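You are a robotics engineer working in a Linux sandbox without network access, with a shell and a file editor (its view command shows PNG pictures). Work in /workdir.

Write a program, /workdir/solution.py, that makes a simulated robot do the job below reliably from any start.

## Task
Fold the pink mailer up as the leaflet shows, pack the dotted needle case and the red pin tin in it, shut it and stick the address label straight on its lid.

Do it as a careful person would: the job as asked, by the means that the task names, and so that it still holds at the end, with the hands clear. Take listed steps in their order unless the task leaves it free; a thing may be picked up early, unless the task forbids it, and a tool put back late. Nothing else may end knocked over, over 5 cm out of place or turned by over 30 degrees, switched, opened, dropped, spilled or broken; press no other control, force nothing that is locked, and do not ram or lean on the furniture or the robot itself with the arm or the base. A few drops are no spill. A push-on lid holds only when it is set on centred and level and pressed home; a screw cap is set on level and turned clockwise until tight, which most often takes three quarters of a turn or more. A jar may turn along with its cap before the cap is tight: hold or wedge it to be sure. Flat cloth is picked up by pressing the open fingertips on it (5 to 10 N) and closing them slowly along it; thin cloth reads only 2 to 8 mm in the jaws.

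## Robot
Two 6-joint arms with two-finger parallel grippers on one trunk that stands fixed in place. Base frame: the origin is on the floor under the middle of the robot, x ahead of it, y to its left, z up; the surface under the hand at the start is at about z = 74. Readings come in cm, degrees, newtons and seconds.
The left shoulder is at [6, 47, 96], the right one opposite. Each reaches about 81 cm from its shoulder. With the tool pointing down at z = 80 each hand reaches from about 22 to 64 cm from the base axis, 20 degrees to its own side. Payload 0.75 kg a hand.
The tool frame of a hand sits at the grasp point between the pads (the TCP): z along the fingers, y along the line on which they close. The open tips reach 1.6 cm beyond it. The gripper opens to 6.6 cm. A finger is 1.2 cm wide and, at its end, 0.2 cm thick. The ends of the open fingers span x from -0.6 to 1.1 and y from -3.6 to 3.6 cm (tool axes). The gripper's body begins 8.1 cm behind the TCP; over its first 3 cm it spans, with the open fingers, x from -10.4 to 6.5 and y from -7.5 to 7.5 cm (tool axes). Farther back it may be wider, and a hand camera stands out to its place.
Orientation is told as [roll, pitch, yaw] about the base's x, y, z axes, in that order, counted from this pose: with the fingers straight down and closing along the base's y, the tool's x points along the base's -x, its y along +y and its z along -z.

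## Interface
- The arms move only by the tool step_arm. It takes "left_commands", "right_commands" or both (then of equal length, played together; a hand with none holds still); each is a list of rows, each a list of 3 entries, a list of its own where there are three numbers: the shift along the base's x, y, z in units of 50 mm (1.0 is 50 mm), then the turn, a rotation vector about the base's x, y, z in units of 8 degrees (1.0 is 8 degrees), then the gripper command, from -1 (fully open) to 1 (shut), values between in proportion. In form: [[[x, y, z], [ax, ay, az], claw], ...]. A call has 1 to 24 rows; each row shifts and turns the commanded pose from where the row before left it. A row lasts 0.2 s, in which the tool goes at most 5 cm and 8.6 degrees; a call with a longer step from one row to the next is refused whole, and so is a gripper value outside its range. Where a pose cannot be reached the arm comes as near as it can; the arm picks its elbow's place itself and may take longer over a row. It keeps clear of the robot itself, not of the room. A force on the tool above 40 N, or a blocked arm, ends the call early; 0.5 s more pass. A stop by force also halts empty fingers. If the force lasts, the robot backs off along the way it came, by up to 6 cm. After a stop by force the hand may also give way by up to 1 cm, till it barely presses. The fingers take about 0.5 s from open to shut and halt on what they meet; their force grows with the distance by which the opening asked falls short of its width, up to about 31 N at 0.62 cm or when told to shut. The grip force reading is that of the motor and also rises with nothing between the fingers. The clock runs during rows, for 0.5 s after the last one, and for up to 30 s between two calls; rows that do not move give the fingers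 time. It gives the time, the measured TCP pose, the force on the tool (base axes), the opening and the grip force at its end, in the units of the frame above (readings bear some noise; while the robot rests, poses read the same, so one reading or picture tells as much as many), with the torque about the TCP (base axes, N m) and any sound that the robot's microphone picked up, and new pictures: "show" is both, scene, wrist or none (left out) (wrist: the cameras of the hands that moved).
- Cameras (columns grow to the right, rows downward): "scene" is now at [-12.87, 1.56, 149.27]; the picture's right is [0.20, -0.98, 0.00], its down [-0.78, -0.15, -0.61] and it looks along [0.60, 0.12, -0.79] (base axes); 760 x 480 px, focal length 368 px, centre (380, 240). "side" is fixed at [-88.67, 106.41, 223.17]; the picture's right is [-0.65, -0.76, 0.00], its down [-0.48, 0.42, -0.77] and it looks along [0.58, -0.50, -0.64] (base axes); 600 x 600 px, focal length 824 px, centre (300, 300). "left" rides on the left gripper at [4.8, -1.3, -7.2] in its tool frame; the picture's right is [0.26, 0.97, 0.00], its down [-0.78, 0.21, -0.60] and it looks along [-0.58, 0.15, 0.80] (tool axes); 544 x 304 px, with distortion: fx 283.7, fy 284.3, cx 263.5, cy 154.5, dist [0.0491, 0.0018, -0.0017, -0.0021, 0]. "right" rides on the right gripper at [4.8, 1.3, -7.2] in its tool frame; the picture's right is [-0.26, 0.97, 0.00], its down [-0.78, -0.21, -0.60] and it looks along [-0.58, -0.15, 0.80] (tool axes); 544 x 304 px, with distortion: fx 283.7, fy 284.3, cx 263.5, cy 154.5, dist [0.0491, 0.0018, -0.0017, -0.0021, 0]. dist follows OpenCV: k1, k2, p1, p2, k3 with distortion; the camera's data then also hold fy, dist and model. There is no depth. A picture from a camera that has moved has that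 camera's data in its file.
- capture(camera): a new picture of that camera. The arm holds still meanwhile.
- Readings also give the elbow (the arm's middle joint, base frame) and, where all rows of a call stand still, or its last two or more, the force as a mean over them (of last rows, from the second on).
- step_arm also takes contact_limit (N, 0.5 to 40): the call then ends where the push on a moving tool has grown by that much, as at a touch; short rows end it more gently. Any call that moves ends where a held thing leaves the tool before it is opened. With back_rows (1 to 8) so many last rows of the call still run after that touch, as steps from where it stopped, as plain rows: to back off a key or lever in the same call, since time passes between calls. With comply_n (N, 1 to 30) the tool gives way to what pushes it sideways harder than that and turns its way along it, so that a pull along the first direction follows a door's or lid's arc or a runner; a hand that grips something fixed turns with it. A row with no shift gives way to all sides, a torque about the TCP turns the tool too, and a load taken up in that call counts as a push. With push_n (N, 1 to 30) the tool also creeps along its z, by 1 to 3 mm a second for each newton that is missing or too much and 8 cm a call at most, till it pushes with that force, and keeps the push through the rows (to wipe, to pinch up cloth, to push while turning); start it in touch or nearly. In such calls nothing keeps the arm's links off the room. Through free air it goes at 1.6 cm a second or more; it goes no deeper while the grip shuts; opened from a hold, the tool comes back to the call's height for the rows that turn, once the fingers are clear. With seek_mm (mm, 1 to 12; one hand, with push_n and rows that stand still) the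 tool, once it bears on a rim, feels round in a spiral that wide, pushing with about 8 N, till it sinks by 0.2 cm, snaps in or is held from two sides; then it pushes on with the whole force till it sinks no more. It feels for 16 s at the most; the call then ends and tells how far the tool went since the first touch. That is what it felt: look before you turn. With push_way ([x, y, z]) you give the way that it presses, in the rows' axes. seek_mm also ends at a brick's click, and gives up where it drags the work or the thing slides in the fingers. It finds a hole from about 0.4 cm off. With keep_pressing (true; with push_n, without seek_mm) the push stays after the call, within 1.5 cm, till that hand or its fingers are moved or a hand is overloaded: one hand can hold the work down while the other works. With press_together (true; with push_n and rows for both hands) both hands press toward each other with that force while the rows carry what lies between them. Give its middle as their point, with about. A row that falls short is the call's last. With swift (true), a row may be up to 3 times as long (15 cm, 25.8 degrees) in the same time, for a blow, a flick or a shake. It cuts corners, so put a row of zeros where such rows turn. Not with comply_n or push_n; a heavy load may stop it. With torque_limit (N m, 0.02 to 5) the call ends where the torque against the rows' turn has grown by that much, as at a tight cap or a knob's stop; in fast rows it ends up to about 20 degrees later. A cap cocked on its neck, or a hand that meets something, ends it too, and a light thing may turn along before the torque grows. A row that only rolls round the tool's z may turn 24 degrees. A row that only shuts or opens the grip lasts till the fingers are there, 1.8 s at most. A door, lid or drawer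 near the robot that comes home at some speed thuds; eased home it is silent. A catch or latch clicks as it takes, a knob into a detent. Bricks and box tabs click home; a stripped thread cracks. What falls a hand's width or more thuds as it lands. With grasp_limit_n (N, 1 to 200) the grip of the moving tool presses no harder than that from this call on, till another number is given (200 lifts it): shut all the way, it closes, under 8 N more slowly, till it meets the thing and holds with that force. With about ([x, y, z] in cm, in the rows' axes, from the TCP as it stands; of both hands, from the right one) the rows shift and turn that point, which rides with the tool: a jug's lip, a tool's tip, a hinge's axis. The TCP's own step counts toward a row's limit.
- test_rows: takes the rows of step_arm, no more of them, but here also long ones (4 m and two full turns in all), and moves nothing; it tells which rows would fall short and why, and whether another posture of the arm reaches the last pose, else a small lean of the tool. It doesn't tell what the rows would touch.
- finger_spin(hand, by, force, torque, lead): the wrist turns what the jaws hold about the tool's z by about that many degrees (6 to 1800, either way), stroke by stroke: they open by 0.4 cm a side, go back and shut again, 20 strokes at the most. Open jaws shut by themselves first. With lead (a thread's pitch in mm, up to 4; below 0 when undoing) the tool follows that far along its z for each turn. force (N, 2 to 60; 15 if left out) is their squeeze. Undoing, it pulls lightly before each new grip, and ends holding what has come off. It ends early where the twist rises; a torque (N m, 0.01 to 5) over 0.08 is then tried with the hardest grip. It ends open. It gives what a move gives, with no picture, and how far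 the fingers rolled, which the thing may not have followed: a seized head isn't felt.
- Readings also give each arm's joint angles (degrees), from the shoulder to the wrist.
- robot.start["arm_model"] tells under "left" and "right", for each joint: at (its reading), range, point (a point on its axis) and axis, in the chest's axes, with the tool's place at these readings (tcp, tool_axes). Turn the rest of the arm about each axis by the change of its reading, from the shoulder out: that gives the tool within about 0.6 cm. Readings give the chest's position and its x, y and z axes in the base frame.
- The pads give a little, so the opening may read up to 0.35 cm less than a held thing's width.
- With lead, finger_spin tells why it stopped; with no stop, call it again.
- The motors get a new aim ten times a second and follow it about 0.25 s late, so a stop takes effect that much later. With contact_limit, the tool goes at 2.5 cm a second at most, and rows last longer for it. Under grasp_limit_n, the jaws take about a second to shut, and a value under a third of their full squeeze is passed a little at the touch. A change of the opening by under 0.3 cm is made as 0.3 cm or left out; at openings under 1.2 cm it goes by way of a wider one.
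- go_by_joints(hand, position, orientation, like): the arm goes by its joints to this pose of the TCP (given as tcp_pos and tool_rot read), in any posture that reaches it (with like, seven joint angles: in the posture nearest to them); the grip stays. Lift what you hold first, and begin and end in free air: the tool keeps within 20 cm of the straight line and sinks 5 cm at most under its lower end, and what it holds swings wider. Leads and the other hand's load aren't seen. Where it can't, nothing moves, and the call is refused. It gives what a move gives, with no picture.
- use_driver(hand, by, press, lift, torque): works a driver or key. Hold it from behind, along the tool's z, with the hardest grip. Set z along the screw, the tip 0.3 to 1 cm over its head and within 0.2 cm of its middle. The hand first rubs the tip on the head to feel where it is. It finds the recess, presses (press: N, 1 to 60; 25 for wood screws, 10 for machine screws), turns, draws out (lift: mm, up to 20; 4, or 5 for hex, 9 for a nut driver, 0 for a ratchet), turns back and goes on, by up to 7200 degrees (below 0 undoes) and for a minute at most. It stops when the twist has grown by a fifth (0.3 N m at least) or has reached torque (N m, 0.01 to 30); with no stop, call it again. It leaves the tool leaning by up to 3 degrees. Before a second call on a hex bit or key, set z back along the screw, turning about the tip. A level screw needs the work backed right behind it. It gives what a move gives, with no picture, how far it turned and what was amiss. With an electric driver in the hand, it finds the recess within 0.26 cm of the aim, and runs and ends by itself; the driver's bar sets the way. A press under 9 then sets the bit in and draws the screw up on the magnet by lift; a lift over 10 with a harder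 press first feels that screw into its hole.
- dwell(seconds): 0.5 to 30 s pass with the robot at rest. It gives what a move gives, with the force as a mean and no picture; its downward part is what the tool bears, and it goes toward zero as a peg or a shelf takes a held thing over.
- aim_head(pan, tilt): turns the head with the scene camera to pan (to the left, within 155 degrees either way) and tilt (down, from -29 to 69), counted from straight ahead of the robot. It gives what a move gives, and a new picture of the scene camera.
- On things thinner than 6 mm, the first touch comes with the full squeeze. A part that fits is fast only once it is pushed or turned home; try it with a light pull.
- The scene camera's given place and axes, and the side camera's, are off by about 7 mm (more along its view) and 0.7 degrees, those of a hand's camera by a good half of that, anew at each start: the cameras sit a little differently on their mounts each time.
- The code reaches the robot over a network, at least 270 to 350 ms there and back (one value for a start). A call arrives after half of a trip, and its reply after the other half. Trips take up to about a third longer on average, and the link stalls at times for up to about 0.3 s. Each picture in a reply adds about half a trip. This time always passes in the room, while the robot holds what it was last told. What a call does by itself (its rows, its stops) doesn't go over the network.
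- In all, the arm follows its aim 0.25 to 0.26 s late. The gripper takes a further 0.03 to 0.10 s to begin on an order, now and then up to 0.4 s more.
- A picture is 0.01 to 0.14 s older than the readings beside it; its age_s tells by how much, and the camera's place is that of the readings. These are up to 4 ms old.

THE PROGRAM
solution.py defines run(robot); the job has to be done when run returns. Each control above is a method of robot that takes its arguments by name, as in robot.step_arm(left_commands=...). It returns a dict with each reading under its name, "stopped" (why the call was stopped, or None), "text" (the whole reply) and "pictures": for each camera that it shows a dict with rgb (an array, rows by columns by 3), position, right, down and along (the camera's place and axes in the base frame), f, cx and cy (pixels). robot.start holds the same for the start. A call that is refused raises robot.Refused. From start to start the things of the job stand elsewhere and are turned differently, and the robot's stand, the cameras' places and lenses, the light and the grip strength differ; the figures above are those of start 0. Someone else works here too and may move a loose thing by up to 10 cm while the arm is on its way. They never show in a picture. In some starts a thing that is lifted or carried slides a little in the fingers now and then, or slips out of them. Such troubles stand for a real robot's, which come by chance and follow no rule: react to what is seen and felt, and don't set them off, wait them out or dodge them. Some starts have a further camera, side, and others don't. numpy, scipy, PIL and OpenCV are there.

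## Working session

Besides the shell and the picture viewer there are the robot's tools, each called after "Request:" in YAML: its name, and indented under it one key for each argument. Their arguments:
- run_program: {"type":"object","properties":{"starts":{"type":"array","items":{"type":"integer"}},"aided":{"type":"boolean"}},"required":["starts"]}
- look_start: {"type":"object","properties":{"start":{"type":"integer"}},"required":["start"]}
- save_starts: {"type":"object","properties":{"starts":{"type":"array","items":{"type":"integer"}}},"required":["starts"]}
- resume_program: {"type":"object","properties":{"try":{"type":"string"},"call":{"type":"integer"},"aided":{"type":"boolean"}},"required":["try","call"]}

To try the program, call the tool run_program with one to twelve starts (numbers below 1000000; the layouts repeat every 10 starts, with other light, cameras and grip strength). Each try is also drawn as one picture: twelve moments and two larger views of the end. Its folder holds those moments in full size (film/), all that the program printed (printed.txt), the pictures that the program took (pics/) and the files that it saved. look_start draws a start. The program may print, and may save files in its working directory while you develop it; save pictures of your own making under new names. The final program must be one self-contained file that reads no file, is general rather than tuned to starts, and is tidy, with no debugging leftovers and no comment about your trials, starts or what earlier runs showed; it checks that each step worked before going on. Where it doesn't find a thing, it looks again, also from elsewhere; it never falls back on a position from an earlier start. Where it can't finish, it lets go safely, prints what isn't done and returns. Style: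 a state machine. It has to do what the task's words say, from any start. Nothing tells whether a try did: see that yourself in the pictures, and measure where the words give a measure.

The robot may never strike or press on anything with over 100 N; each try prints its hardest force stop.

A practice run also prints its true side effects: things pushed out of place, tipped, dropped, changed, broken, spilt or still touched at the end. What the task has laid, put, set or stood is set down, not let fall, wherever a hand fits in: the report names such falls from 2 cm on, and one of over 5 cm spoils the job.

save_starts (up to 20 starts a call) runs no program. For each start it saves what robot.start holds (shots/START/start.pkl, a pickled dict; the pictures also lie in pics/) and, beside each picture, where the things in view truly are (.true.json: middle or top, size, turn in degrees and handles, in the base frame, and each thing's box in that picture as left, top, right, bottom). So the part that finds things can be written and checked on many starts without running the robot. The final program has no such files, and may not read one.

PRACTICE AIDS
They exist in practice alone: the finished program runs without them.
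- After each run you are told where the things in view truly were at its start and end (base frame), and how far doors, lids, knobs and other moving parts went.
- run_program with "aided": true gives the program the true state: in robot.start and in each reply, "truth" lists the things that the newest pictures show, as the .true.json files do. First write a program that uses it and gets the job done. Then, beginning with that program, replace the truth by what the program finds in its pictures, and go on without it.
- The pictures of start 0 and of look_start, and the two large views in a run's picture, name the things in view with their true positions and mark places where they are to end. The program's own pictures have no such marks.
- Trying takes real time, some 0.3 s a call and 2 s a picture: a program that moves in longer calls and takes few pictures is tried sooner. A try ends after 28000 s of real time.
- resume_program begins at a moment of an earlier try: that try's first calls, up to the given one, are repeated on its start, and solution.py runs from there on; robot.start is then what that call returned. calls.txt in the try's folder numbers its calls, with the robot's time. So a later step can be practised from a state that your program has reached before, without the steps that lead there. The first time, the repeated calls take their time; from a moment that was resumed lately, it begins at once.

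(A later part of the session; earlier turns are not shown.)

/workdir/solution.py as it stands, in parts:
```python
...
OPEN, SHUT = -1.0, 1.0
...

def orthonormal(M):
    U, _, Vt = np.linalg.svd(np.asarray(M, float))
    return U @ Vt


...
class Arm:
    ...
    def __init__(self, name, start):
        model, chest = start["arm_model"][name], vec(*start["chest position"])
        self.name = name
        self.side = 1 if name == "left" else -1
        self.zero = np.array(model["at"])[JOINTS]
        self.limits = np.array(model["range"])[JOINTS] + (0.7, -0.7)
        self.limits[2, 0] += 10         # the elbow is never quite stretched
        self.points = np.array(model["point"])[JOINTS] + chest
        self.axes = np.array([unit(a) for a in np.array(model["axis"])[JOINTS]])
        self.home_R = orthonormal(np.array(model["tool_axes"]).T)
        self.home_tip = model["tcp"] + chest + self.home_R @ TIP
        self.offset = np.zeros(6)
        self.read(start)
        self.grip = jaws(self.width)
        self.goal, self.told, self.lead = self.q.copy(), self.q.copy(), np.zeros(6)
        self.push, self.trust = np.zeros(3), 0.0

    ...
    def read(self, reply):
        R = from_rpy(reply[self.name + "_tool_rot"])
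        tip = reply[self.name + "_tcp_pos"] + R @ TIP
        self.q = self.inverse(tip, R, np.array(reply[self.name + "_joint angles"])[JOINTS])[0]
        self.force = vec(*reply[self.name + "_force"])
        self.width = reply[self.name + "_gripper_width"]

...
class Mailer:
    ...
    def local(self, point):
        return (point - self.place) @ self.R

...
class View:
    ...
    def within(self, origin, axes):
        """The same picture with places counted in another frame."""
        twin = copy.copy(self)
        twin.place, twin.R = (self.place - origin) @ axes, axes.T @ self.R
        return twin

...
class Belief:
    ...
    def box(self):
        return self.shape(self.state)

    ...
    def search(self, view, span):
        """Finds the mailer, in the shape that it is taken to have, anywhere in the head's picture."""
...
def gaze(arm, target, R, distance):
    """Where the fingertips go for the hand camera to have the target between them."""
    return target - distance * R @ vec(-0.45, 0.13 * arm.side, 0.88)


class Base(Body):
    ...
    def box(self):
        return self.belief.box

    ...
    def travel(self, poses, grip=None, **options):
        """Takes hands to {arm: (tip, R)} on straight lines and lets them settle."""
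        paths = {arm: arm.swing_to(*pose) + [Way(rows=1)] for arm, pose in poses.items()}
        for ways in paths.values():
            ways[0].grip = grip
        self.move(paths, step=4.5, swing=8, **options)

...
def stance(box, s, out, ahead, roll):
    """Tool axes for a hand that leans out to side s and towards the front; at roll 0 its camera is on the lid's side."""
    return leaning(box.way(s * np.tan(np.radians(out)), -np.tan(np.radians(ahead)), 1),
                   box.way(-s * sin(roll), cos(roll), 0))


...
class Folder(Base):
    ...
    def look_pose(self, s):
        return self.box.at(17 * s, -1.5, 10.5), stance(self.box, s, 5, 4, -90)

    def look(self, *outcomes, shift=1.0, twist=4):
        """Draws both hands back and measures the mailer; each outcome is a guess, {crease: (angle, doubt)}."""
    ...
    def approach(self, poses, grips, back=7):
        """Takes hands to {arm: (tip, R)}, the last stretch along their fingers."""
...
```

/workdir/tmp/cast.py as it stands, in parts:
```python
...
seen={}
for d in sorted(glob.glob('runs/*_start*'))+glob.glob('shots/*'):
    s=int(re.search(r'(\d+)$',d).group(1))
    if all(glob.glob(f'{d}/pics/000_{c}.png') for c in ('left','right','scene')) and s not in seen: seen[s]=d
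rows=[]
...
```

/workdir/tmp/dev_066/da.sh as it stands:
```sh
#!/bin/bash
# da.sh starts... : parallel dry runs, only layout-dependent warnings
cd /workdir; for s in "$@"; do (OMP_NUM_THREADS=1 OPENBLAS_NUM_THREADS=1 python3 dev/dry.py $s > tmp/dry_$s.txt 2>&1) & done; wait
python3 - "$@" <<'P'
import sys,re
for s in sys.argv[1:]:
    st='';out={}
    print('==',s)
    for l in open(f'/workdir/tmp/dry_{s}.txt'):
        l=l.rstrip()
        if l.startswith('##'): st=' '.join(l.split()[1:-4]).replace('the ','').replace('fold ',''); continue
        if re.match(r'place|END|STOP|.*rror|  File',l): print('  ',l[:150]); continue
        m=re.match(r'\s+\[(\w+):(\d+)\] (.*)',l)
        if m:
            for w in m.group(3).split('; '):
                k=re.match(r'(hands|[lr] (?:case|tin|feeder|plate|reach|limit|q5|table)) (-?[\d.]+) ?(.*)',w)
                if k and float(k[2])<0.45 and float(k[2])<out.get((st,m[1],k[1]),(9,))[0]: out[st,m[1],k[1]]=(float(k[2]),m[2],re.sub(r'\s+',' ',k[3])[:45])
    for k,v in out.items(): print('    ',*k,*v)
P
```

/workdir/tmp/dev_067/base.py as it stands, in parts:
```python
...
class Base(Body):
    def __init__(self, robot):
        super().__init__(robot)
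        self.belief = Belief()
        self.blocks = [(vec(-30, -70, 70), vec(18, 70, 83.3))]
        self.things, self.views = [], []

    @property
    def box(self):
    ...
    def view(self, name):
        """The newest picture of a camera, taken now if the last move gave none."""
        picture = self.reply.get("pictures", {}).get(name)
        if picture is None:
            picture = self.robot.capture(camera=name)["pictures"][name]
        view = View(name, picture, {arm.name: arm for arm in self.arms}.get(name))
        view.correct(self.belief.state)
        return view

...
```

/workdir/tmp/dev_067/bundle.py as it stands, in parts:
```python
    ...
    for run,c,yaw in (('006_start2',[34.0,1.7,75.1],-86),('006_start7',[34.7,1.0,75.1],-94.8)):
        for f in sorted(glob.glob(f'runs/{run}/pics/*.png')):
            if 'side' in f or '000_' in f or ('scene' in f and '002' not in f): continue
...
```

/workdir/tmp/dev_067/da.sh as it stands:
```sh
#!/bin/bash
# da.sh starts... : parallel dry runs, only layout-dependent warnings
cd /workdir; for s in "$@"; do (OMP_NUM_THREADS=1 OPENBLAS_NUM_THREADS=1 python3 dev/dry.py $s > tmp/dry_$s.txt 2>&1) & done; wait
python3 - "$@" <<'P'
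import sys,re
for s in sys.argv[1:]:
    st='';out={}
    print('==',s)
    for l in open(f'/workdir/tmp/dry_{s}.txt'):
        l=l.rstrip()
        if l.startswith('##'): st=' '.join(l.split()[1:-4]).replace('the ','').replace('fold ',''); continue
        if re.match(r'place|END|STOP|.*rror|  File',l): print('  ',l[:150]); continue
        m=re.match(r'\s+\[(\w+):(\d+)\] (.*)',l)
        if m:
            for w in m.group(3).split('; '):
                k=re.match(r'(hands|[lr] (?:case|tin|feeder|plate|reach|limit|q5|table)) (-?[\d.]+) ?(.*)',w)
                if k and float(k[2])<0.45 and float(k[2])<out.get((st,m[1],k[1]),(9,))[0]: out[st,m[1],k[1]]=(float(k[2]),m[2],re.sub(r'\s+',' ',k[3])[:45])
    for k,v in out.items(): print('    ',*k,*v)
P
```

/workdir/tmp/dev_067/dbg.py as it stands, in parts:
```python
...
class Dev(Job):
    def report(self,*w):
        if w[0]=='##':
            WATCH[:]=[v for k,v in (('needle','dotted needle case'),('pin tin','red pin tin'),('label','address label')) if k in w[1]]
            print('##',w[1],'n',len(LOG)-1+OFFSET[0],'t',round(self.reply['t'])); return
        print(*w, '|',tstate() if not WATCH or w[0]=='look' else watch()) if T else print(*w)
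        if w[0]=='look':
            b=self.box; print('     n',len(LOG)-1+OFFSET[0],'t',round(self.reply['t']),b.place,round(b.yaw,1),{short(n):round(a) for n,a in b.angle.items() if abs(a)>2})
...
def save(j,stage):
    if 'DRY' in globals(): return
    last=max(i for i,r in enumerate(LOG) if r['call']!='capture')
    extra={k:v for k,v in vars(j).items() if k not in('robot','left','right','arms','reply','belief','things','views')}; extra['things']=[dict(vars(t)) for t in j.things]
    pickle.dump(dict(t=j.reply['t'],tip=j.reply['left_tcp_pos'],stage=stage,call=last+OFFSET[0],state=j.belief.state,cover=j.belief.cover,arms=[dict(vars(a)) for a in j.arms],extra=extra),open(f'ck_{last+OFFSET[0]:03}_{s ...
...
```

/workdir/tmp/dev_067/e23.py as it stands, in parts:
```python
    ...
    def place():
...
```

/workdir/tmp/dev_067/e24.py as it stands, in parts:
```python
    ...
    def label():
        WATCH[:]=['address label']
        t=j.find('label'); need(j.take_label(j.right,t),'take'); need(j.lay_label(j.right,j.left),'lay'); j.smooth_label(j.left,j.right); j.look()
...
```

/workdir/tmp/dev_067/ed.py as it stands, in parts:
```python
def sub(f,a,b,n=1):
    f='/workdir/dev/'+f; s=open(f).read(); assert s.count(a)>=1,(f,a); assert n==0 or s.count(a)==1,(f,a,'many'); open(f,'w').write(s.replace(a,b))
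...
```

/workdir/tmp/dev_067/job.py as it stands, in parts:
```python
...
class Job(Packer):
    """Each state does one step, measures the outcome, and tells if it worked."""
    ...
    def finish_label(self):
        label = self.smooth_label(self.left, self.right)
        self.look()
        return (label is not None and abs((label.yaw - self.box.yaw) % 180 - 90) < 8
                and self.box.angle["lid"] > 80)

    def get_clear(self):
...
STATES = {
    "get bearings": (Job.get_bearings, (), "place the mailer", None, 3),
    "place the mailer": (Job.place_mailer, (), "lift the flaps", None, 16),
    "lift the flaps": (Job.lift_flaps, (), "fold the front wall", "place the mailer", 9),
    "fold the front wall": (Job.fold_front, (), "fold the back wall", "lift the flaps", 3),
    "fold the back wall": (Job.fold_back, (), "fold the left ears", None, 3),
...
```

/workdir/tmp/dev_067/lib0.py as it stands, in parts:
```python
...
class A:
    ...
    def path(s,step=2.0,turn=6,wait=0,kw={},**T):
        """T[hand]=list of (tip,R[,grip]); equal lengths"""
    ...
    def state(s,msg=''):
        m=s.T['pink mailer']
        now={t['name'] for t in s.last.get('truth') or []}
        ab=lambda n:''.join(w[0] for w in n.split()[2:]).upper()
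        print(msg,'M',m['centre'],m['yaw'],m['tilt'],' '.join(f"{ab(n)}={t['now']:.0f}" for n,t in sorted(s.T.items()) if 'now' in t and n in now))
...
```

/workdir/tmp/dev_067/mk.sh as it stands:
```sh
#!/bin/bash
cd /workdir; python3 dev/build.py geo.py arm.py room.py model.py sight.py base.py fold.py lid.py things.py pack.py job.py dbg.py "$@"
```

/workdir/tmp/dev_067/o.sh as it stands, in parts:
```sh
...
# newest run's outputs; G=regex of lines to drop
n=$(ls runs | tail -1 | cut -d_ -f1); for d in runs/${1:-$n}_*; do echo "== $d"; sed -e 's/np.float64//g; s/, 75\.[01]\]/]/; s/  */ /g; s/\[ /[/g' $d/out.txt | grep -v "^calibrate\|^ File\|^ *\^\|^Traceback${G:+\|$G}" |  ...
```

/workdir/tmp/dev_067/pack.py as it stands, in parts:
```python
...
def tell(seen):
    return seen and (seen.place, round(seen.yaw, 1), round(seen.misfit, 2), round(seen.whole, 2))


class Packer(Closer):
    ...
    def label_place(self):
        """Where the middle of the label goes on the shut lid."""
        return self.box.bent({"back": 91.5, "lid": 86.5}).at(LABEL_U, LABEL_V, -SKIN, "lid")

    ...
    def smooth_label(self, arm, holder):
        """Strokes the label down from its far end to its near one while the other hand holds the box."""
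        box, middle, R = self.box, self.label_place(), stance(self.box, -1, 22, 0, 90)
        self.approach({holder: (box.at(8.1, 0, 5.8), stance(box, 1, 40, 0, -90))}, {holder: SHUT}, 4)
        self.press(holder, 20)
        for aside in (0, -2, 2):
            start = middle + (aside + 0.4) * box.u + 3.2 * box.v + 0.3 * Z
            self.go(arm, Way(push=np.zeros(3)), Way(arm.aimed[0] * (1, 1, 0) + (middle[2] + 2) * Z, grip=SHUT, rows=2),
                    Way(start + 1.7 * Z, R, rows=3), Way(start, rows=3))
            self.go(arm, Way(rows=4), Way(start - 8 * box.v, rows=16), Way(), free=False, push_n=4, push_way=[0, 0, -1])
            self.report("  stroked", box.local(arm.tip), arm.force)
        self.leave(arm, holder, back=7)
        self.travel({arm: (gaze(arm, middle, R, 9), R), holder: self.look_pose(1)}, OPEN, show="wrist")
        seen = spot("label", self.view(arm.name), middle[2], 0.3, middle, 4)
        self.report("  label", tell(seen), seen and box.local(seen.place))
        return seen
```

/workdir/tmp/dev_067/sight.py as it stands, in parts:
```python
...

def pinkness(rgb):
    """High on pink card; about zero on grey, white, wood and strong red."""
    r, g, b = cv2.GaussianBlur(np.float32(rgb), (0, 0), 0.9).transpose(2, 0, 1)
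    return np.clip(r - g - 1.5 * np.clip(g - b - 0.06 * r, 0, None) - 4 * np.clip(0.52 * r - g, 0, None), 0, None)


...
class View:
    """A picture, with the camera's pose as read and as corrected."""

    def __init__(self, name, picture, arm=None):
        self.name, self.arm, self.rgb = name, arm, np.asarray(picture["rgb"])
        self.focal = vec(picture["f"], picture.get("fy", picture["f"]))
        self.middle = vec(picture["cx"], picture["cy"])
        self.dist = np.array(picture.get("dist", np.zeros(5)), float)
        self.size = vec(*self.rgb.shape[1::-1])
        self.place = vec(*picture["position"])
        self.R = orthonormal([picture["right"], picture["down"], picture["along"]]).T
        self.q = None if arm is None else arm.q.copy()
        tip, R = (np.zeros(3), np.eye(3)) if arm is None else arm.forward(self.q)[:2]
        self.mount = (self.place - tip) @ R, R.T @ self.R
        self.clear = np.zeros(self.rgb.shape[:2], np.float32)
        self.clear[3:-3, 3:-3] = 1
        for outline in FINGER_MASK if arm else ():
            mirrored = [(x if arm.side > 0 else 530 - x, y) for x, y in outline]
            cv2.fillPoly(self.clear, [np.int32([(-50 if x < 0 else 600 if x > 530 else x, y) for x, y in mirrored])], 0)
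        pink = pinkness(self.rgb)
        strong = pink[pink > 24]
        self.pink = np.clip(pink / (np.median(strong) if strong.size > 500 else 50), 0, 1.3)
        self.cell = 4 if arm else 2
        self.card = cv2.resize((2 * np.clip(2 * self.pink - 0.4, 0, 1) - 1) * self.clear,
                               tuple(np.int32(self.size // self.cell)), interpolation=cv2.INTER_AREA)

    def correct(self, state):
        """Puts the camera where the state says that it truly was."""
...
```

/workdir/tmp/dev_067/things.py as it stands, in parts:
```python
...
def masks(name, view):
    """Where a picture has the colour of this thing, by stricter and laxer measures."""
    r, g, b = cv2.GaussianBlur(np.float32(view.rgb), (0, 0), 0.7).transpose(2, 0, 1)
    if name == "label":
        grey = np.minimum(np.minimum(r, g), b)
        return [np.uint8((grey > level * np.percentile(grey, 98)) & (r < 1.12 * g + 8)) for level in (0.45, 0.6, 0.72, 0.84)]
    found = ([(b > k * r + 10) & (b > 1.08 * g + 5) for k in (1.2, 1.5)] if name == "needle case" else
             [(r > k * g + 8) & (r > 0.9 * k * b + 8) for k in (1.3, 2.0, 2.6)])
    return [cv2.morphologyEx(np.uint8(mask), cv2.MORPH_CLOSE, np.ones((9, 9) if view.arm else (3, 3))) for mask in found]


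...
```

View /workdir/tmp/a.png

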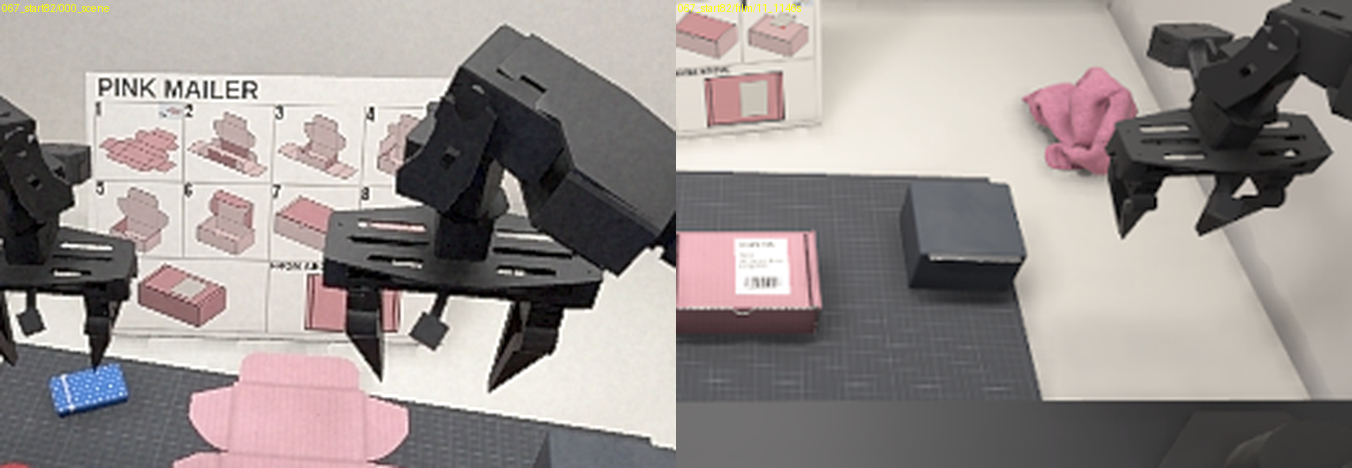

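```bash
cd /workdir && sed -n 80,140p dev/dry.py; cat dev/ed.py
```

```text
                d=to_panels(box,p[m]); k0,k1=np.unravel_index(d.argmin(),d.shape); low(f'{h} {K[m][k1]}-{NAMES[k0]}',d.min(),f'@{i}')
                low(h+' table',(p[m,2]-box.place[2]+SKIN).min(),f'{K[m][p[m,2].argmin()]}@{i}'); low(h+' tips-table',(p[:,2]-box.place[2]+SKIN).min()+LIM+.15,f'@{i}')
                d=to_box(p[m],vec(lab[0]-1.5,lab[1]-6,0),vec(lab[0]+10.5,lab[1]+6,82.4)); low(h+' feeder',d.min()-.7,f'{K[m][d.argmin()]}@{i}')
                if not self.visits['pack the needle case']:
                    for t in self.things:
                        l=(p-t.place)@turn(Z*t.yaw); e=vec(*THINGS[t.name][1:],0)/2
                        d=to_box(l,-e,e+1.6*Z) if 'case' in t.name else np.hypot(np.maximum(np.hypot(l[:,0],l[:,1])-2.5,0),np.maximum(l[:,2]-1.6,0))
                        low(h+' '+t.name.split()[1],d.min()-.5,f'{K[d.argmin()]}@{i}')
                d=to_box(p,vec(-20,-60,70),vec(18,60,83.3)); low(h+' plate',d.min()-.7,f'{K[d.argmin()]}@{i}')
            low('hands',cKDTree(P[self.left]).query(P[self.right])[0].min()-1,f'@{i}')
    for a in self.arms: a.goal,a.grip,a.push=save[a]
    bad=[f'{k} {v:.1f} {i}' for k,(v,i) in worst.items() if v<LIM]
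    if bad: print(f'    [{f.f_code.co_name}:{f.f_lineno}]','; '.join(bad))
    LAST[0]=None
    return _move(self,paths,step,swing,**k)
Body.move=move
class V0:
    arm=None
    def within(s,o,a): return 'frame'
def fake_spot(name,view,level,doubt=0.1,near=None,within=14.):
    t=object.__new__(Thing); t.name=name; t.misfit=0; t.whole=1; t.radius=THINGS[name][1]/2
    tr=ROBOT.T[{'label':'address label','needle case':'dotted needle case','pin tin':'red pin tin'}[name]]
    t.yaw=0 if view=='frame' else (tr['yaw']+90*(name=='label')+90)%180-90
    t.place=vec(*tr['centre'][:2],level) if near is None else np.array(near,float)
    return t
G['spot']=fake_spot
Base.view=lambda s,n:V0()
def observe(self,*a,**k): return 1.0
Belief.observe=observe
def search(self,view,span=0):
    if not getattr(self,'seen',0): m=ROBOT.T['pink mailer']; self.state[POSE]=*m['centre'][:2],75.04,m['yaw']; self.seen=1
    return 1.0
Belief.search=search
def force(name,before=None):
    f=getattr(Job,name)
    def g(self,*a,**k):
        f(self,*a,**k)
        if before: before(self,*a)
        return True
    setattr(Job,name,g)
def lifted(self,arm,name,aside): self.belief.state[CREASE[name]]=17+9*('ear' in name[0])
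force('lift_edge',lifted)
for m in ('take_flap','hold_side','pick'): force(m)
Job.shown=lambda s,n:True
import os
_rs=Job.roll_side
def roll_side(self,s): _rs(self,s); self.clicks+=1
Job.roll_side=roll_side
_bw=Job.bend_wing; _bt=Job.bend_tuck
def pinching(f):
    def g(self,*a): ROBOT.floor=.3; f(self,*a); ROBOT.floor=.2
    return g
for n in sys.argv[1].split(','):
    print('== start',n); ROBOT=Dry(int(n.split(':')[0]))
    if ':' in n:
        m=ROBOT.T['pink mailer']; y=float(n.split(':')[1]); b=ROBOT.T['black project board']['centre']; m['yaw']=y; m['centre']=[b[0]+7.35*sin(y),b[1]-7.35*cos(y),75]
    G['DRY']=ROBOT; G['dry_main'](ROBOT); print('sim time',round(ROBOT.t),'calls',ROBOT.calls)
def sub(f,a,b,n=1):
    f='/workdir/dev/'+f; s=open(f).read(); assert s.count(a)>=1,(f,a); assert n==0 or s.count(a)==1,(f,a,'many'); open(f,'w').write(s.replace(a,b))
def between(f,a,b,new):
    f='/workdir/dev/'+f; s=open(f).read(); i=s.index(a); j=s.index(b,i) if b else len(s); open(f,'w').write(s[:i]+new+s[j:])
```

```bash
cd /workdir && python3 - <<'E'
import sys; sys.path.insert(0,'dev')
from ed import *
sub('things.py','''        grey = np.minimum(np.minimum(r, g), b)
        return [np.uint8((grey > level * np.percentile(grey, 98)) & (r < 1.12 * g + 8)) for level in (0.45, 0.6, 0.72, 0.84)]
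''','''        # Most of a picture is grey, which tells how red this camera shows white.
        grey, cast = np.minimum(np.minimum(r, g), b), max(np.median(r / (g + 1)), 1.04)
        return [np.uint8((grey > level * np.percentile(grey, 98)) & (r < 1.08 * cast * g + 8))
                for level in (0.45, 0.6, 0.72, 0.84)]
''')
sub('pack.py','''        box, middle, R = self.box, self.label_place(), stance(self.box, -1, 22, 0, 90)
        self.approach({holder''','''        box, middle, R = self.box, self.label_place(), stance(self.box, -1, 22, 0, 90)
        above = gaze(arm, middle, R, 9), R
        if np.linalg.norm(arm.tip - middle) > 6:
            self.travel({arm: above})
        self.approach({holder''')
sub('pack.py','''        self.travel({arm: (gaze(arm, middle, R, 9), R), holder: self.look_pose(1)}, OPEN, show="wrist")
        seen = spot("label", self.view(arm.name), middle[2], 0.3, middle, 4)
        self.report("  label", tell(seen), seen and box.local(seen.place))
        return seen
''','''        self.travel({arm: above, holder: self.look_pose(1)}, OPEN, show="wrist")

    def label_straight(self):
        """Whether the newest picture of a hand shows the label lying straight on the lid."""
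        middle = self.label_place()
        for arm in self.arms:
            seen = spot("label", self.view(arm.name), middle[2], 0.3, middle, 4)
            self.report("  label", tell(seen), seen and self.box.local(seen.place))
            if seen and abs((seen.yaw - self.box.yaw) % 180 - 90) < 8:
                return True
        return False
''')
sub('job.py','''        label = self.smooth_label(self.left, self.right)
        self.look()
        return (label is not None and abs((label.yaw - self.box.yaw) % 180 - 90) < 8
                and self.box.angle["lid"] > 80)
''','''        self.smooth_label(self.left, self.right)
        straight = self.label_straight()
        self.look()
        return (straight or self.label_straight()) and self.box.angle["lid"] > 80
''')
E
python3 dev/final.py && cp solution.py tmp/new.py
cat > tmp/lt.py <<'E'
import sys,glob,json,re,numpy as np,cv2
from PIL import Image
from multiprocessing import Pool
cv2.setNumThreads(1)
def load(f): G={}; exec(open(f).read(),G); return G
V={'old':load('tmp/solution_067.py'),'new':load('tmp/new.py')}
class A:
    def __init__(s,n): s.name=n; s.side=1 if n=='left' else -1; s.q=np.zeros(6)
    def forward(s,q): return np.zeros(3),np.eye(3),None
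def pic(f,gain):
    p=json.load(open(f[:-4]+'.json')); p['rgb']=np.uint8(np.clip(np.array(Image.open(f).convert('RGB'))*np.array(gain),0,255)); return p
def view(G,f,gain):
    n=re.search(r'_(\w+)\.png',f.split('/')[-1])[1]; return G['View'](n,pic(f,gain),None if n=='scene' else A(n))
GAINS={'as is':(1,1,1),'warm':(1.2,.95,.85),'warm+':(1.3,1,.88),'cool':(.85,1,1.2),'green':(.92,1.12,.92),'magenta':(1.08,.9,1.08)}
def one(d):
    fs=sorted(f for f in glob.glob(d+'/pics/*.png') if re.search(r'/\d+_(left|right|scene)\.png',f))
    sc=[f for f in fs if 'scene' in f][-1]; rest=fs[fs.index(sc)+1:]
    if len(rest)!=7: return d,None
    out={}
    for gn,gain in GAINS.items():
        for vn,G in V.items():
            spot=G['spot']; r={}
            r['scene']=spot('label',view(G,sc,gain),82.4); ref=spot('label',view(V['new'],sc,(1,1,1)),82.4) or V['new']['spot']('label',view(V['new'],sc,(1,1,1)),82.4)
            r['feeder']=spot('label',view(G,rest[0],gain),82.4,.3,ref.place)
            p=pic(rest[2],(1,1,1)); C=np.array([p['right'],p['down'],p['along']]).T; M=np.array([[-0.26,0.97,0],[-0.78,-0.21,-0.60],[-0.58,-0.15,0.80]]).T
            R=G['orthonormal'](C@np.linalg.inv(M)); tip=np.array(p['position'])-R@[4.8,1.3,-7.2]+R@G['TIP']
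            axes=G['turn'](-4*R[:,0])@np.column_stack([R[:,2],-R[:,0],-R[:,1]])
            r['held']=spot('label',view(G,rest[1],gain).within(tip,axes),0,.6,2.15*G['X'],5)
            for k,f in zip(('L1','R1','L2','R2'),rest[3:]): r[k]=spot('label',view(G,f,gain),80.5,.6,np.array([36,-3.8,80.5]),5)
            out[gn,vn]={k:t and (t.place,t.yaw) for k,t in r.items()}
    return d,out
ds=sorted(glob.glob('runs/06[5-7]_start*'))
with Pool(12) as P: res=[x for x in P.map(one,ds) if x[1]]
print(len(res),'of',len(ds))
for gn in GAINS:
    for vn in V:
        line=[]
        for k in ('scene','feeder','held','L1','R1','L2','R2'):
            ok=bad=0
            for d,o in res:
                t,ref=o[gn,vn][k],o['as is','old'][k] or o['as is','new'][k]
                if t: 
                    if ref and (np.linalg.norm((t[0]-ref[0])[:2])>.6 or abs((t[1]-ref[1]+90)%180-90)>3): bad+=1
                    else: ok+=1
            line.append(f'{k} {ok}/{bad}')
        print(f'{gn:8s}{vn}','  '.join(line))
import pickle; pickle.dump(res,open('tmp/lt.pkl','wb'))
E
time OMP_NUM_THREADS=1 OPENBLAS_NUM_THREADS=1 python3 tmp/lt.py
```

```text
2200 lines; longest 130 ; over 130: []
24 of 36
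as is   old scene 24/0  feeder 24/0  held 24/0  L1 23/0  R1 24/0  L2 22/0  R2 24/0
as is   new scene 24/0  feeder 24/0  held 24/0  L1 24/0  R1 24/0  L2 22/1  R2 24/0
warm    old scene 21/0  feeder 4/2  held 9/0  L1 0/0  R1 0/0  L2 7/8  R2 13/4
warm    new scene 24/0  feeder 24/0  held 24/0  L1 24/0  R1 23/1  L2 21/3  R2 23/1
warm+   old scene 23/1  feeder 10/1  held 15/0  L1 0/0  R1 3/0  L2 11/5  R2 19/1
warm+   new scene 24/0  feeder 24/0  held 24/0  L1 24/0  R1 23/1  L2 18/4  R2 20/4
cool    old scene 24/0  feeder 24/0  held 23/0  L1 23/0  R1 10/14  L2 3/17  R2 8/14
cool    new scene 24/0  feeder 24/0  held 23/0  L1 22/0  R1 11/13  L2 4/16  R2 7/15
green   old scene 24/0  feeder 24/0  held 24/0  L1 24/0  R1 17/7  L2 13/10  R2 15/9
green   new scene 24/0  feeder 24/0  held 24/0  L1 24/0  R1 16/8  L2 15/8  R2 15/9
magenta old scene 11/4  feeder 2/0  held 6/0  L1 0/0  R1 0/0  L2 0/6  R2 9/3
magenta new scene 23/1  feeder 24/0  held 24/0  L1 24/0  R1 24/0  L2 20/3  R2 24/0
real	5m54.194s
user	11m26.744s
sys	0m4.073s
```

```bash
cd /workdir && nproc && cat > tmp/ct.py <<'E'
import sys,glob,json,re,numpy as np,cv2
from PIL import Image
from multiprocessing import Pool
cv2.setNumThreads(1)
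G={}; exec(open('tmp/new.py').read(),G)
def pic(f,gain):
    p=json.load(open(f[:-4]+'.json')); p['rgb']=np.uint8(np.clip(np.array(Image.open(f).convert('RGB'))*np.array(gain),0,255)); return p
GAINS={'as is':(1,1,1),'warm':(1.2,.95,.85),'warm+':(1.3,1,.88)}
def one(s):
    f=f'runs/067_start{s}/pics/002_scene.png'; line=f'{s}'
    for gn,g in GAINS.items():
        v=G['View']('scene',pic(f,g)); b=G['Belief'](); share=b.search(v,180); v.correct(b.state)
        lv=b.box.place[2]-G['SKIN']
        t=[G['spot'](n,v,lv) for n in ('needle case','pin tin')]
        line+=f' | {gn} {share:.2f} {b.state[G["POSE"]].round(1)} '+' '.join('-' if x is None else str(x.place[:2].round(0)) for x in t)
    return line
with Pool(2) as P:
    for l in P.imap(one,range(80,90)): print(l,flush=True)
E
time OMP_NUM_THREADS=1 OPENBLAS_NUM_THREADS=1 timeout 400 python3 tmp/ct.py
```

```text
2
80 | as is 0.97 [39.5 -8.8 75.2  5.7] [56. 28.] [31. 26.] | warm 0.39 [ 49.5  -8.7  75.  100. ] - [32. 27.] | warm+ 0.38 [47.9 15.2 75.  96. ] - [32. 27.]
81 | as is 1.00 [  34.1   -0.4   75.1 -116.3] [49. 31.] [30. 23.] | warm 0.99 [  32.8   -0.2   75.4 -116.4] [47. 30.] [28. 23.] | warm+ 0.99 [  32.9   -0.2   75.4 -116.3] [47. 30.] [28. 23.]
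82 | as is 1.00 [ 33.8   1.2  75.3 -85.5] [50. 26.] [35. 30.] | warm 0.99 [ 32.2   0.9  75.5 -85.5] [47. 25.] [34. 29.] | warm+ 0.98 [ 32.6   1.   75.6 -85.5] [48. 25.] [34. 29.]
83 | as is 0.85 [ 32.8   4.4  75.2 -63.4] [52. 38.] [38. 40.] | warm 0.82 [ 31.5   4.   75.5 -64.1] [50. 36.] [37. 39.] | warm+ 0.82 [ 31.5   4.   75.6 -64.4] [50. 36.] [37. 39.]
84 | as is 0.95 [ 33.1  -4.3  75.1 -57.1] [50. 22.] [29. 30.] | warm 0.45 [44.2 -1.9 75.  87. ] [50. 22.] [30. 30.] | warm+ 0.47 [44.2 -1.9 75.  87. ] [50. 22.] [30. 30.]
85 | as is 1.00 [ 38.9  -9.3  75.2 -90.8] [59. 26.] [43. 28.] | warm 1.00 [ 38.8  -9.2  75.2 -90.9] - [43. 28.] | warm+ 0.98 [ 36.7  -9.   75.4 -91.1] - [40. 27.]
86 | as is 1.00 [ 29.6  -2.6  75.2 -91.5] [47. 25.] [29. 21.] | warm 0.97 [ 28.6  -2.4  75.4 -90.7] [45. 24.] [28. 21.] | warm+ 0.97 [ 28.5  -2.3  75.4 -90.8] [45. 24.] [28. 21.]
87 | as is 1.00 [ 34.1   1.2  75.4 -95.4] [55. 29.] [31. 30.] | warm 0.99 [ 32.6   1.3  75.7 -95.5] [53. 28.] [30. 30.] | warm+ 0.99 [ 32.8   1.3  75.7 -95.5] [53. 28.] [30. 30.]
88 | as is 1.00 [ 43.7 -12.4  75.   10.1] [50. 24.] [28. 17.] | warm 0.98 [ 41.6 -12.2  75.3  10.2] [47. 23.] [26. 17.] | warm+ 0.98 [ 41.9 -12.1  75.3  10.3] [48. 23.] [26. 17.]
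89 | as is 0.99 [ 39.3   1.3  75.3 -91.5] [62. 25.] [31. 25.] | warm 0.97 [ 37.5   0.9  75.6 -91.5] [60. 24.] [29. 24.] | warm+ 0.97 [ 37.8   0.9  75.6 -91.5] [60. 24.] [29. 24.]
real	0m18.122s
user	0m34.066s
sys	0m0.321s
```

```bash
cd /workdir && grep -n "View(" dev/{base,fold,lid,pack,job,dbg,sight}.py; python3 - <<'E'
import sys; sys.path.insert(0,'dev')
from ed import *
sub('sight.py','''def pinkness(rgb):''','''def white_balance(rgb):
    """Gains that take a strong colour cast out of a camera's pictures, from one that shows mostly grey."""
    colours = cv2.blur(np.float32(rgb), (5, 5)).reshape(-1, 3)
    colours = colours[(colours.max(1) < 240) & (colours.min(1) > 20)]
    cast = np.median(colours / colours[:, 1:2], 0) if len(colours) else np.ones(3)
    return np.clip(cast, (0.95, 1, 0.88), (1.1, 1, 1.05)) / cast


def pinkness(rgb):''')
sub('sight.py','''    def __init__(self, name, picture, arm=None):
        self.name, self.arm, self.rgb = name, arm, np.asarray(picture["rgb"])
''','''    def __init__(self, name, picture, gains, arm=None):
        self.name, self.arm, self.rgb = name, arm, np.uint8(np.minimum(np.asarray(picture["rgb"]) * gains + 0.5, 255))
''')
sub('base.py','''        self.things, self.views = [], []
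''','''        self.things, self.views = [], []
        self.gains = {name: white_balance(picture["rgb"]) for name, picture in robot.start["pictures"].items()}
''')
sub('base.py','''View(name, picture, {arm.name''','''View(name, picture, self.gains[name], {arm.name''')
E
python3 dev/final.py && cp solution.py tmp/new.py
python3 - <<'E'
import pickle,glob
for f in sorted(glob.glob('/workdir/shots/*/start.pkl')):
    s=pickle.load(open(f,'rb')); print(''.join(k[:2] for k in s['pictures']),end=' ')
E
cat > tmp/ct.py <<'E'
import sys,glob,json,re,numpy as np,cv2
from PIL import Image
from multiprocessing import Pool
cv2.setNumThreads(1)
G={}; exec(open('tmp/new.py').read(),G)
def pic(f,gain):
    p=json.load(open(f[:-4]+'.json')); p['rgb']=np.uint8(np.clip(np.array(Image.open(f).convert('RGB'))*np.array(gain),0,255)); return p
GAINS={'as is':(1,1,1),'warm':(1.2,.95,.85),'warm+':(1.3,1,.88),'cool':(.85,1,1.2)}
def one(s):
    f=f'runs/067_start{s}/pics/002_scene.png'; line=f'{s}'
    for gn,g in GAINS.items():
        wb=G['white_balance'](pic(f.replace('002','000'),g)['rgb'])
        v=G['View']('scene',pic(f,g),wb); b=G['Belief'](); share=b.search(v,180); v.correct(b.state)
        lv=b.box.place[2]-G['SKIN']
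        t=[G['spot'](n,v,lv) for n in ('needle case','pin tin')]
        line+=f' | {gn} {share:.2f} {b.state[G["POSE"]].round(1)} '+' '.join('-' if x is None else str(x.place[:2].round(0)) for x in t)
    return re.sub(' +',' ',line)
with Pool(2) as P:
    for l in P.imap(one,range(80,90)): print(l,flush=True)
seen={}
for d in sorted(glob.glob('runs/*_start*'))+glob.glob('shots/*'):
    s=int(re.search(r'(\d+)$',d).group(1))
    if all(glob.glob(f'{d}/pics/000_{c}.png') for c in ('left','right','scene')) and s not in seen: seen[s]=d
for s,d in sorted(seen.items()):
    for c in ('left','right','scene'):
        w=G['white_balance'](np.array(Image.open(f'{d}/pics/000_{c}.png').convert('RGB')))
        if np.abs(w-1).max()>.015: print(s,c,w.round(2),end='; ')
E
echo; time OMP_NUM_THREADS=1 OPENBLAS_NUM_THREADS=1 timeout 400 python3 tmp/ct.py
```

```text
dev/base.py:42:        view = View(name, picture, {arm.name: arm for arm in self.arms}.get(name))
2209 lines; longest 130 ; over 130: []
scrilesi scrilesi scrilesi scrilesi scrilesi scrilesi scrilesi scrilesi scrilesi scrilesi scrilesi scrilesi scrilesi scrilesi scrilesi scrilesi scrilesi scrilesi scrilesi scrilesi scrilesi scrilesi scrilesi scrilesi scrilesi scrilesi scrilesi scrilesi scrilesi scrilesi scrilesi scrilesi scrilesi scrilesi 
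80 | as is 0.95 [39. -8.8 75.2 5.8] [55. 28.] [31. 26.] | warm 0.88 [37.2 -8.7 75.5 5.8] [53. 27.] [29. 26.] | warm+ 0.09 [ 71.3 -43.5 75. -139. ] [57. 29.] [32. 27.] | cool 0.90 [38.5 -8.7 75.2 5.6] [55. 28.] [30. 26.]
81 | as is 1.00 [ 34.1 -0.4 75.1 -116.3] [49. 31.] [30. 23.] | warm 1.00 [ 34.2 -0.4 75.1 -116.3] [49. 31.] [30. 24.] | warm+ 1.00 [ 34.1 -0.3 75.1 -116.3] [48. 31.] [30. 24.] | cool 1.00 [ 34.1 -0.4 75.1 -116.3] [49. 31.] [30. 23.]
82 | as is 1.00 [ 33.8 1.2 75.3 -85.5] [50. 26.] [35. 30.] | warm 1.00 [ 33.7 1.2 75.3 -85.5] [50. 26.] [35. 30.] | warm+ 1.00 [ 33.9 1.1 75.4 -85.7] [50. 26.] [36. 30.] | cool 1.00 [ 33.9 1.2 75.3 -85.5] [50. 26.] [36. 30.]
83 | as is 0.85 [ 32.8 4.4 75.2 -63.4] [52. 38.] [38. 40.] | warm 0.85 [ 32.8 4.4 75.2 -63.4] [52. 37.] [38. 40.] | warm+ 0.86 [ 32.8 4.5 75.2 -63.4] [52. 38.] [38. 41.] | cool 0.84 [ 32.9 4.4 75.2 -63.3] [52. 38.] [38. 41.]
84 | as is 0.95 [ 33.1 -4.3 75.1 -57.1] [50. 22.] [29. 30.] | warm 0.96 [ 32.2 -4.3 75.2 -57. ] [49. 22.] [29. 29.] | warm+ 0.94 [ 31.8 -4.4 75.3 -57.4] [48. 21.] [28. 29.] | cool 0.93 [ 33.2 -4.3 75.1 -57.1] [50. 22.] [30. 30.]
85 | as is 1.00 [ 38.8 -9.3 75.2 -90.8] [59. 26.] [43. 28.] | warm 0.99 [ 38.5 -9.1 75.2 -91.1] [59. 26.] [42. 28.] | warm+ 0.97 [ 37.2 -9.2 75.3 -91.1] [57. 26.] [41. 27.] | cool 1.00 [ 39.1 -9.3 75.2 -90.9] [60. 26.] [43. 28.]
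86 | as is 1.00 [ 29.6 -2.6 75.2 -91.5] [47. 25.] [29. 21.] | warm 1.00 [ 29.3 -2.5 75.2 -91.4] [47. 25.] [29. 21.] | warm+ 0.99 [ 28.5 -2.5 75.2 -91.4] [46. 25.] [28. 21.] | cool 1.00 [ 29.7 -2.6 75.2 -91.5] [47. 25.] [29. 21.]
87 | as is 1.00 [ 34.1 1.2 75.4 -95.4] [55. 29.] [31. 30.] | warm 1.00 [ 34.3 1.2 75.4 -95.5] [55. 29.] [31. 30.] | warm+ 1.00 [ 34.5 1.2 75.4 -95.5] [55. 29.] [31. 30.] | cool 1.00 [ 34.3 1.2 75.3 -95.5] [55. 29.] [31. 30.]
88 | as is 1.00 [ 43.7 -12.4 75. 10.1] [50. 24.] [28. 17.] | warm 1.00 [ 43.9 -12.3 75. 10.1] [50. 24.] [28. 17.] | warm+ 1.00 [ 44.1 -12.4 75. 10.1] [50. 24.] [28. 17.] | cool 1.00 [ 44. -12.5 75. 10.1] [50. 24.] [28. 17.]
89 | as is 0.99 [ 39.3 1.3 75.3 -91.5] [62. 25.] [31. 25.] | warm 1.00 [ 39.4 1.3 75.3 -91.5] [62. 25.] [31. 25.] | warm+ 1.00 [ 39.4 1.3 75.3 -91.5] [63. 25.] [31. 25.] | cool 0.99 [ 39.6 1.3 75.3 -91.5] [63. 25.] [31. 25.]
4 left [1.   1.   1.03]; 5 right [0.88 1.   1.03]; 10 right [0.95 1.   1.  ]; 18 right [0.97 1.   1.  ]; 21 left [1.   1.   1.02]; 47 right [0.97 1.   1.  ]; 51 left [0.96 1.   1.  ]; 60 left [0.93 1.   1.02]; 67 right [0.96 1.   1.  ]; 75 right [0.95 1.   1.  ]; 79 left [0.96 1.   1.  ]; 80 scene [0.93 1.   1.  ]; 83 left [0.81 1.   1.07]; 86 right [0.98 1.   1.  ]; 
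real	0m41.125s
user	1m2.262s
sys	0m1.378s
```

```bash
cd /workdir && cat > tmp/pk.py <<'E'
import sys,glob,json,re,numpy as np,cv2
from PIL import Image
G={}; exec(open('tmp/new.py').read(),G)
class A:
    def __init__(s,n): s.name=n; s.side=1 if n=='left' else -1; s.q=np.zeros(6)
    def forward(s,q): return np.zeros(3),np.eye(3),None
def pic(f):
    p=json.load(open(f[:-4]+'.json')); p['rgb']=np.array(Image.open(f).convert('RGB')); return p
fs=sorted(glob.glob('runs/067_start83/pics/*_left.png')); wb=G['white_balance'](pic(fs[0])['rgb'])
rows=[]
for f in [fs[k] for k in (2,9,15,24,-9,-3)]:
    a,b=(G['View']('left',pic(f),g,A('left')) for g in (1,wb))
    grey=lambda v:np.repeat(np.uint8(v.pink/1.3*255)[...,None],3,2)
    rows.append(cv2.resize(np.hstack([a.rgb,b.rgb,grey(a),grey(b)]),None,fx=.6,fy=.6,interpolation=cv2.INTER_AREA))
Image.fromarray(np.vstack(rows)).save('tmp/a.png')
for f in fs:
    o=[]
    for g in (1,wb):
        v=G['View']('left',pic(f),g,A('left'))
        o.append([(n[:3],t.place[:2].round(0).tolist(),round(t.misfit,2)) for n in ('needle case','pin tin') for t in [G['spot'](n,v,74.9,.8)] if t])
    if o[0] or o[1]: print(f[-12:-9],o[0],'->',o[1])
E
OMP_NUM_THREADS=1 timeout 200 python3 tmp/pk.py | sed 's/np.float64//g'
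```

```text
000 [('nee', [52.0, 37.0], (0.07)), ('pin', [37.0, 39.0], (0.07))] -> [('nee', [52.0, 37.0], (0.08)), ('pin', [38.0, 40.0], (0.07))]
010 [('nee', [51.0, 36.0], (0.03)), ('pin', [39.0, 42.0], (0.16))] -> [('nee', [52.0, 36.0], (0.04)), ('pin', [39.0, 42.0], (0.13))]
080 [('nee', [51.0, 37.0], (0.01))] -> [('nee', [51.0, 37.0], (0.09))]
276 [('nee', [50.0, 37.0], (0.04))] -> [('nee', [50.0, 37.0], (0.04))]
277 [('nee', [50.0, 36.0], (0.03))] -> [('nee', [51.0, 36.0], (0.02))]
281 [('nee', [34.0, 23.0], (0.15))] -> [('nee', [34.0, 23.0], (0.15))]
282 [('nee', [35.0, 0.0], (0.18))] -> [('nee', [35.0, 0.0], (0.18))]
285 [('nee', [38.0, 1.0], (0.04))] -> [('nee', [38.0, 1.0], (0.04))]
291 [('pin', [37.0, 40.0], (0.03))] -> [('pin', [37.0, 40.0], (0.03))]
292 [('pin', [37.0, 40.0], (0.01))] -> [('pin', [37.0, 40.0], (0.02))]
296 [('pin', [36.0, 23.0], (0.02))] -> [('pin', [36.0, 23.0], (0.02))]
297 [('nee', [40.0, 2.0], (0.09))] -> [('nee', [39.0, 3.0], (0.03))]
300 [('nee', [38.0, 2.0], (0.02)), ('pin', [38.0, -5.0], (0.01))] -> [('nee', [38.0, 2.0], (0.03))]
302 [] -> [('pin', [37.0, -5.0], (0.11))]
316 [] -> [('pin', [37.0, -5.0], (0.1))]
330 [] -> [('pin', [37.0, -6.0], (0.07))]
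```

View /workdir/tmp/a.png

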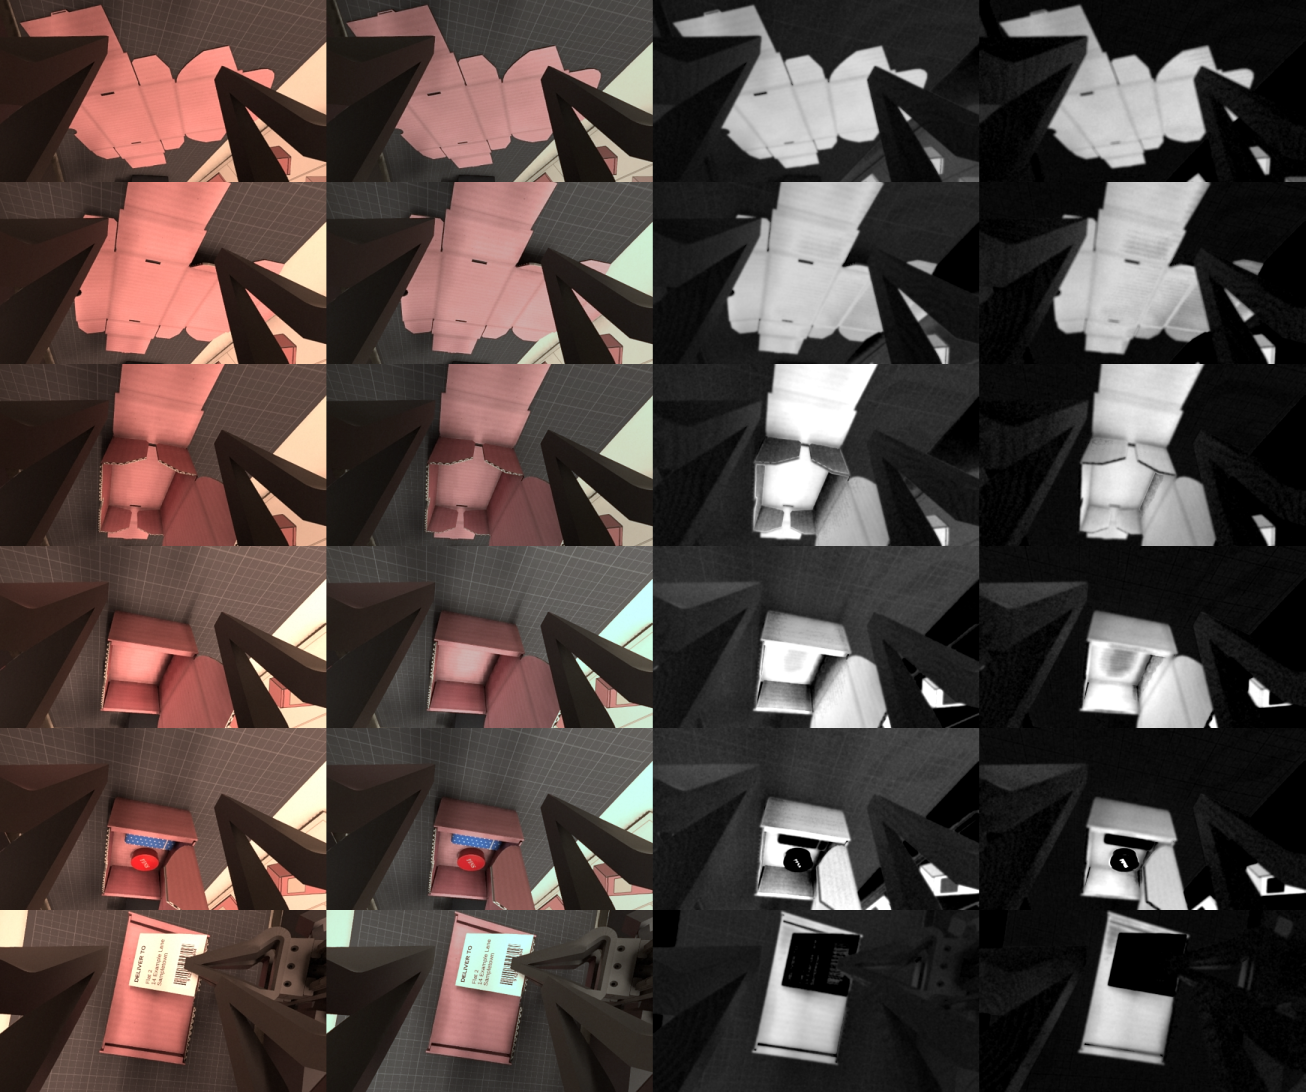

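```bash
cd /workdir && python3 - <<'E'
import sys; sys.path.insert(0,'dev')
from ed import *
sub('dry.py','''for n in sys.argv[1].split(','):''','''_fl=Job.finish_label
def _again(self): return _fl(self) and self.visits["smooth the label"]>1
STATES["smooth the label"]=(_again,)+STATES["smooth the label"][1:]
for n in sys.argv[1].split(','):''')
E
dev/mk.sh; time dev/da.sh 3 6; grep -A12 "## smooth" tmp/dry_3.txt | cut -c1-200 | tail -26
```

```text
== 3
   place (array([35.5,  5. , 75. ]), -90) left left ('back ear', -1)
   END None {'smooth the label': 2} 1001
     stick label on insist r plate 0.3 320 rail@3
== 6
   place (array([35.5, -0.8, 75. ]), -90) left left ('back ear', -1)
   END None {'smooth the label': 2} 990
     back wall bend_back l case 0.2 1280 d405@7
## smooth the label n -1 t 905
   press [  0.   0. -13.] [0. 0. 0.]
  stroked [ 2.7 -4.6  7.2] [0. 0. 0.]
  stroked [ 1.1 -4.6  7.6] [0. 0. 0.]
  stroked [ 5.1 -4.7  7.7] [0. 0. 0.]
  label (array([35.6, -3.8, 80.8]), 0.0, 0, 1) [2.3 0.1 5.8]
  guess 1.0
look 1.0
     n -1 t 945 [35.5 -1.5 75. ] -90.0 {'front': 88, 'back': 88, 'lid': 88, 'tuck': 92, 'Ro': 90, 'Rr': 79, 'Ri': 101, 'Rfe': 90, 'Rbe': 90, 'Rw': 90, 'Lo': 90, 'Lr': 79, 'Li': 101, 'Lfe': 90, 'Lbe': 
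Once more: smooth the label.
## smooth the label n -1 t 945
   press [  0.   0. -13.] [0. 0. 0.]
  stroked [ 2.9 -4.7  7.1] [0. 0. 0.]
  stroked [ 1.1 -4.6  7.6] [0. 0. 0.]
  stroked [ 5.1 -4.7  7.7] [0. 0. 0.]
  label (array([35.6, -3.8, 80.8]), 0.0, 0, 1) [2.3 0.1 5.8]
  guess 1.0
look 1.0
     n -1 t 992 [35.5 -1.5 75. ] -90.0 {'front': 88, 'back': 88, 'lid': 88, 'tuck': 92, 'Ro': 90, 'Rr': 79, 'Ri': 101, 'Rfe': 90, 'Rbe': 90, 'Rw': 90, 'Lo': 90, 'Lr': 79, 'Li': 101, 'Lfe': 90, 'Lbe': 
END None {'smooth the label': 2} 1001
sim time 1001 calls 334
real	1m39.600s
user	3m12.516s
sys	0m0.974s
```

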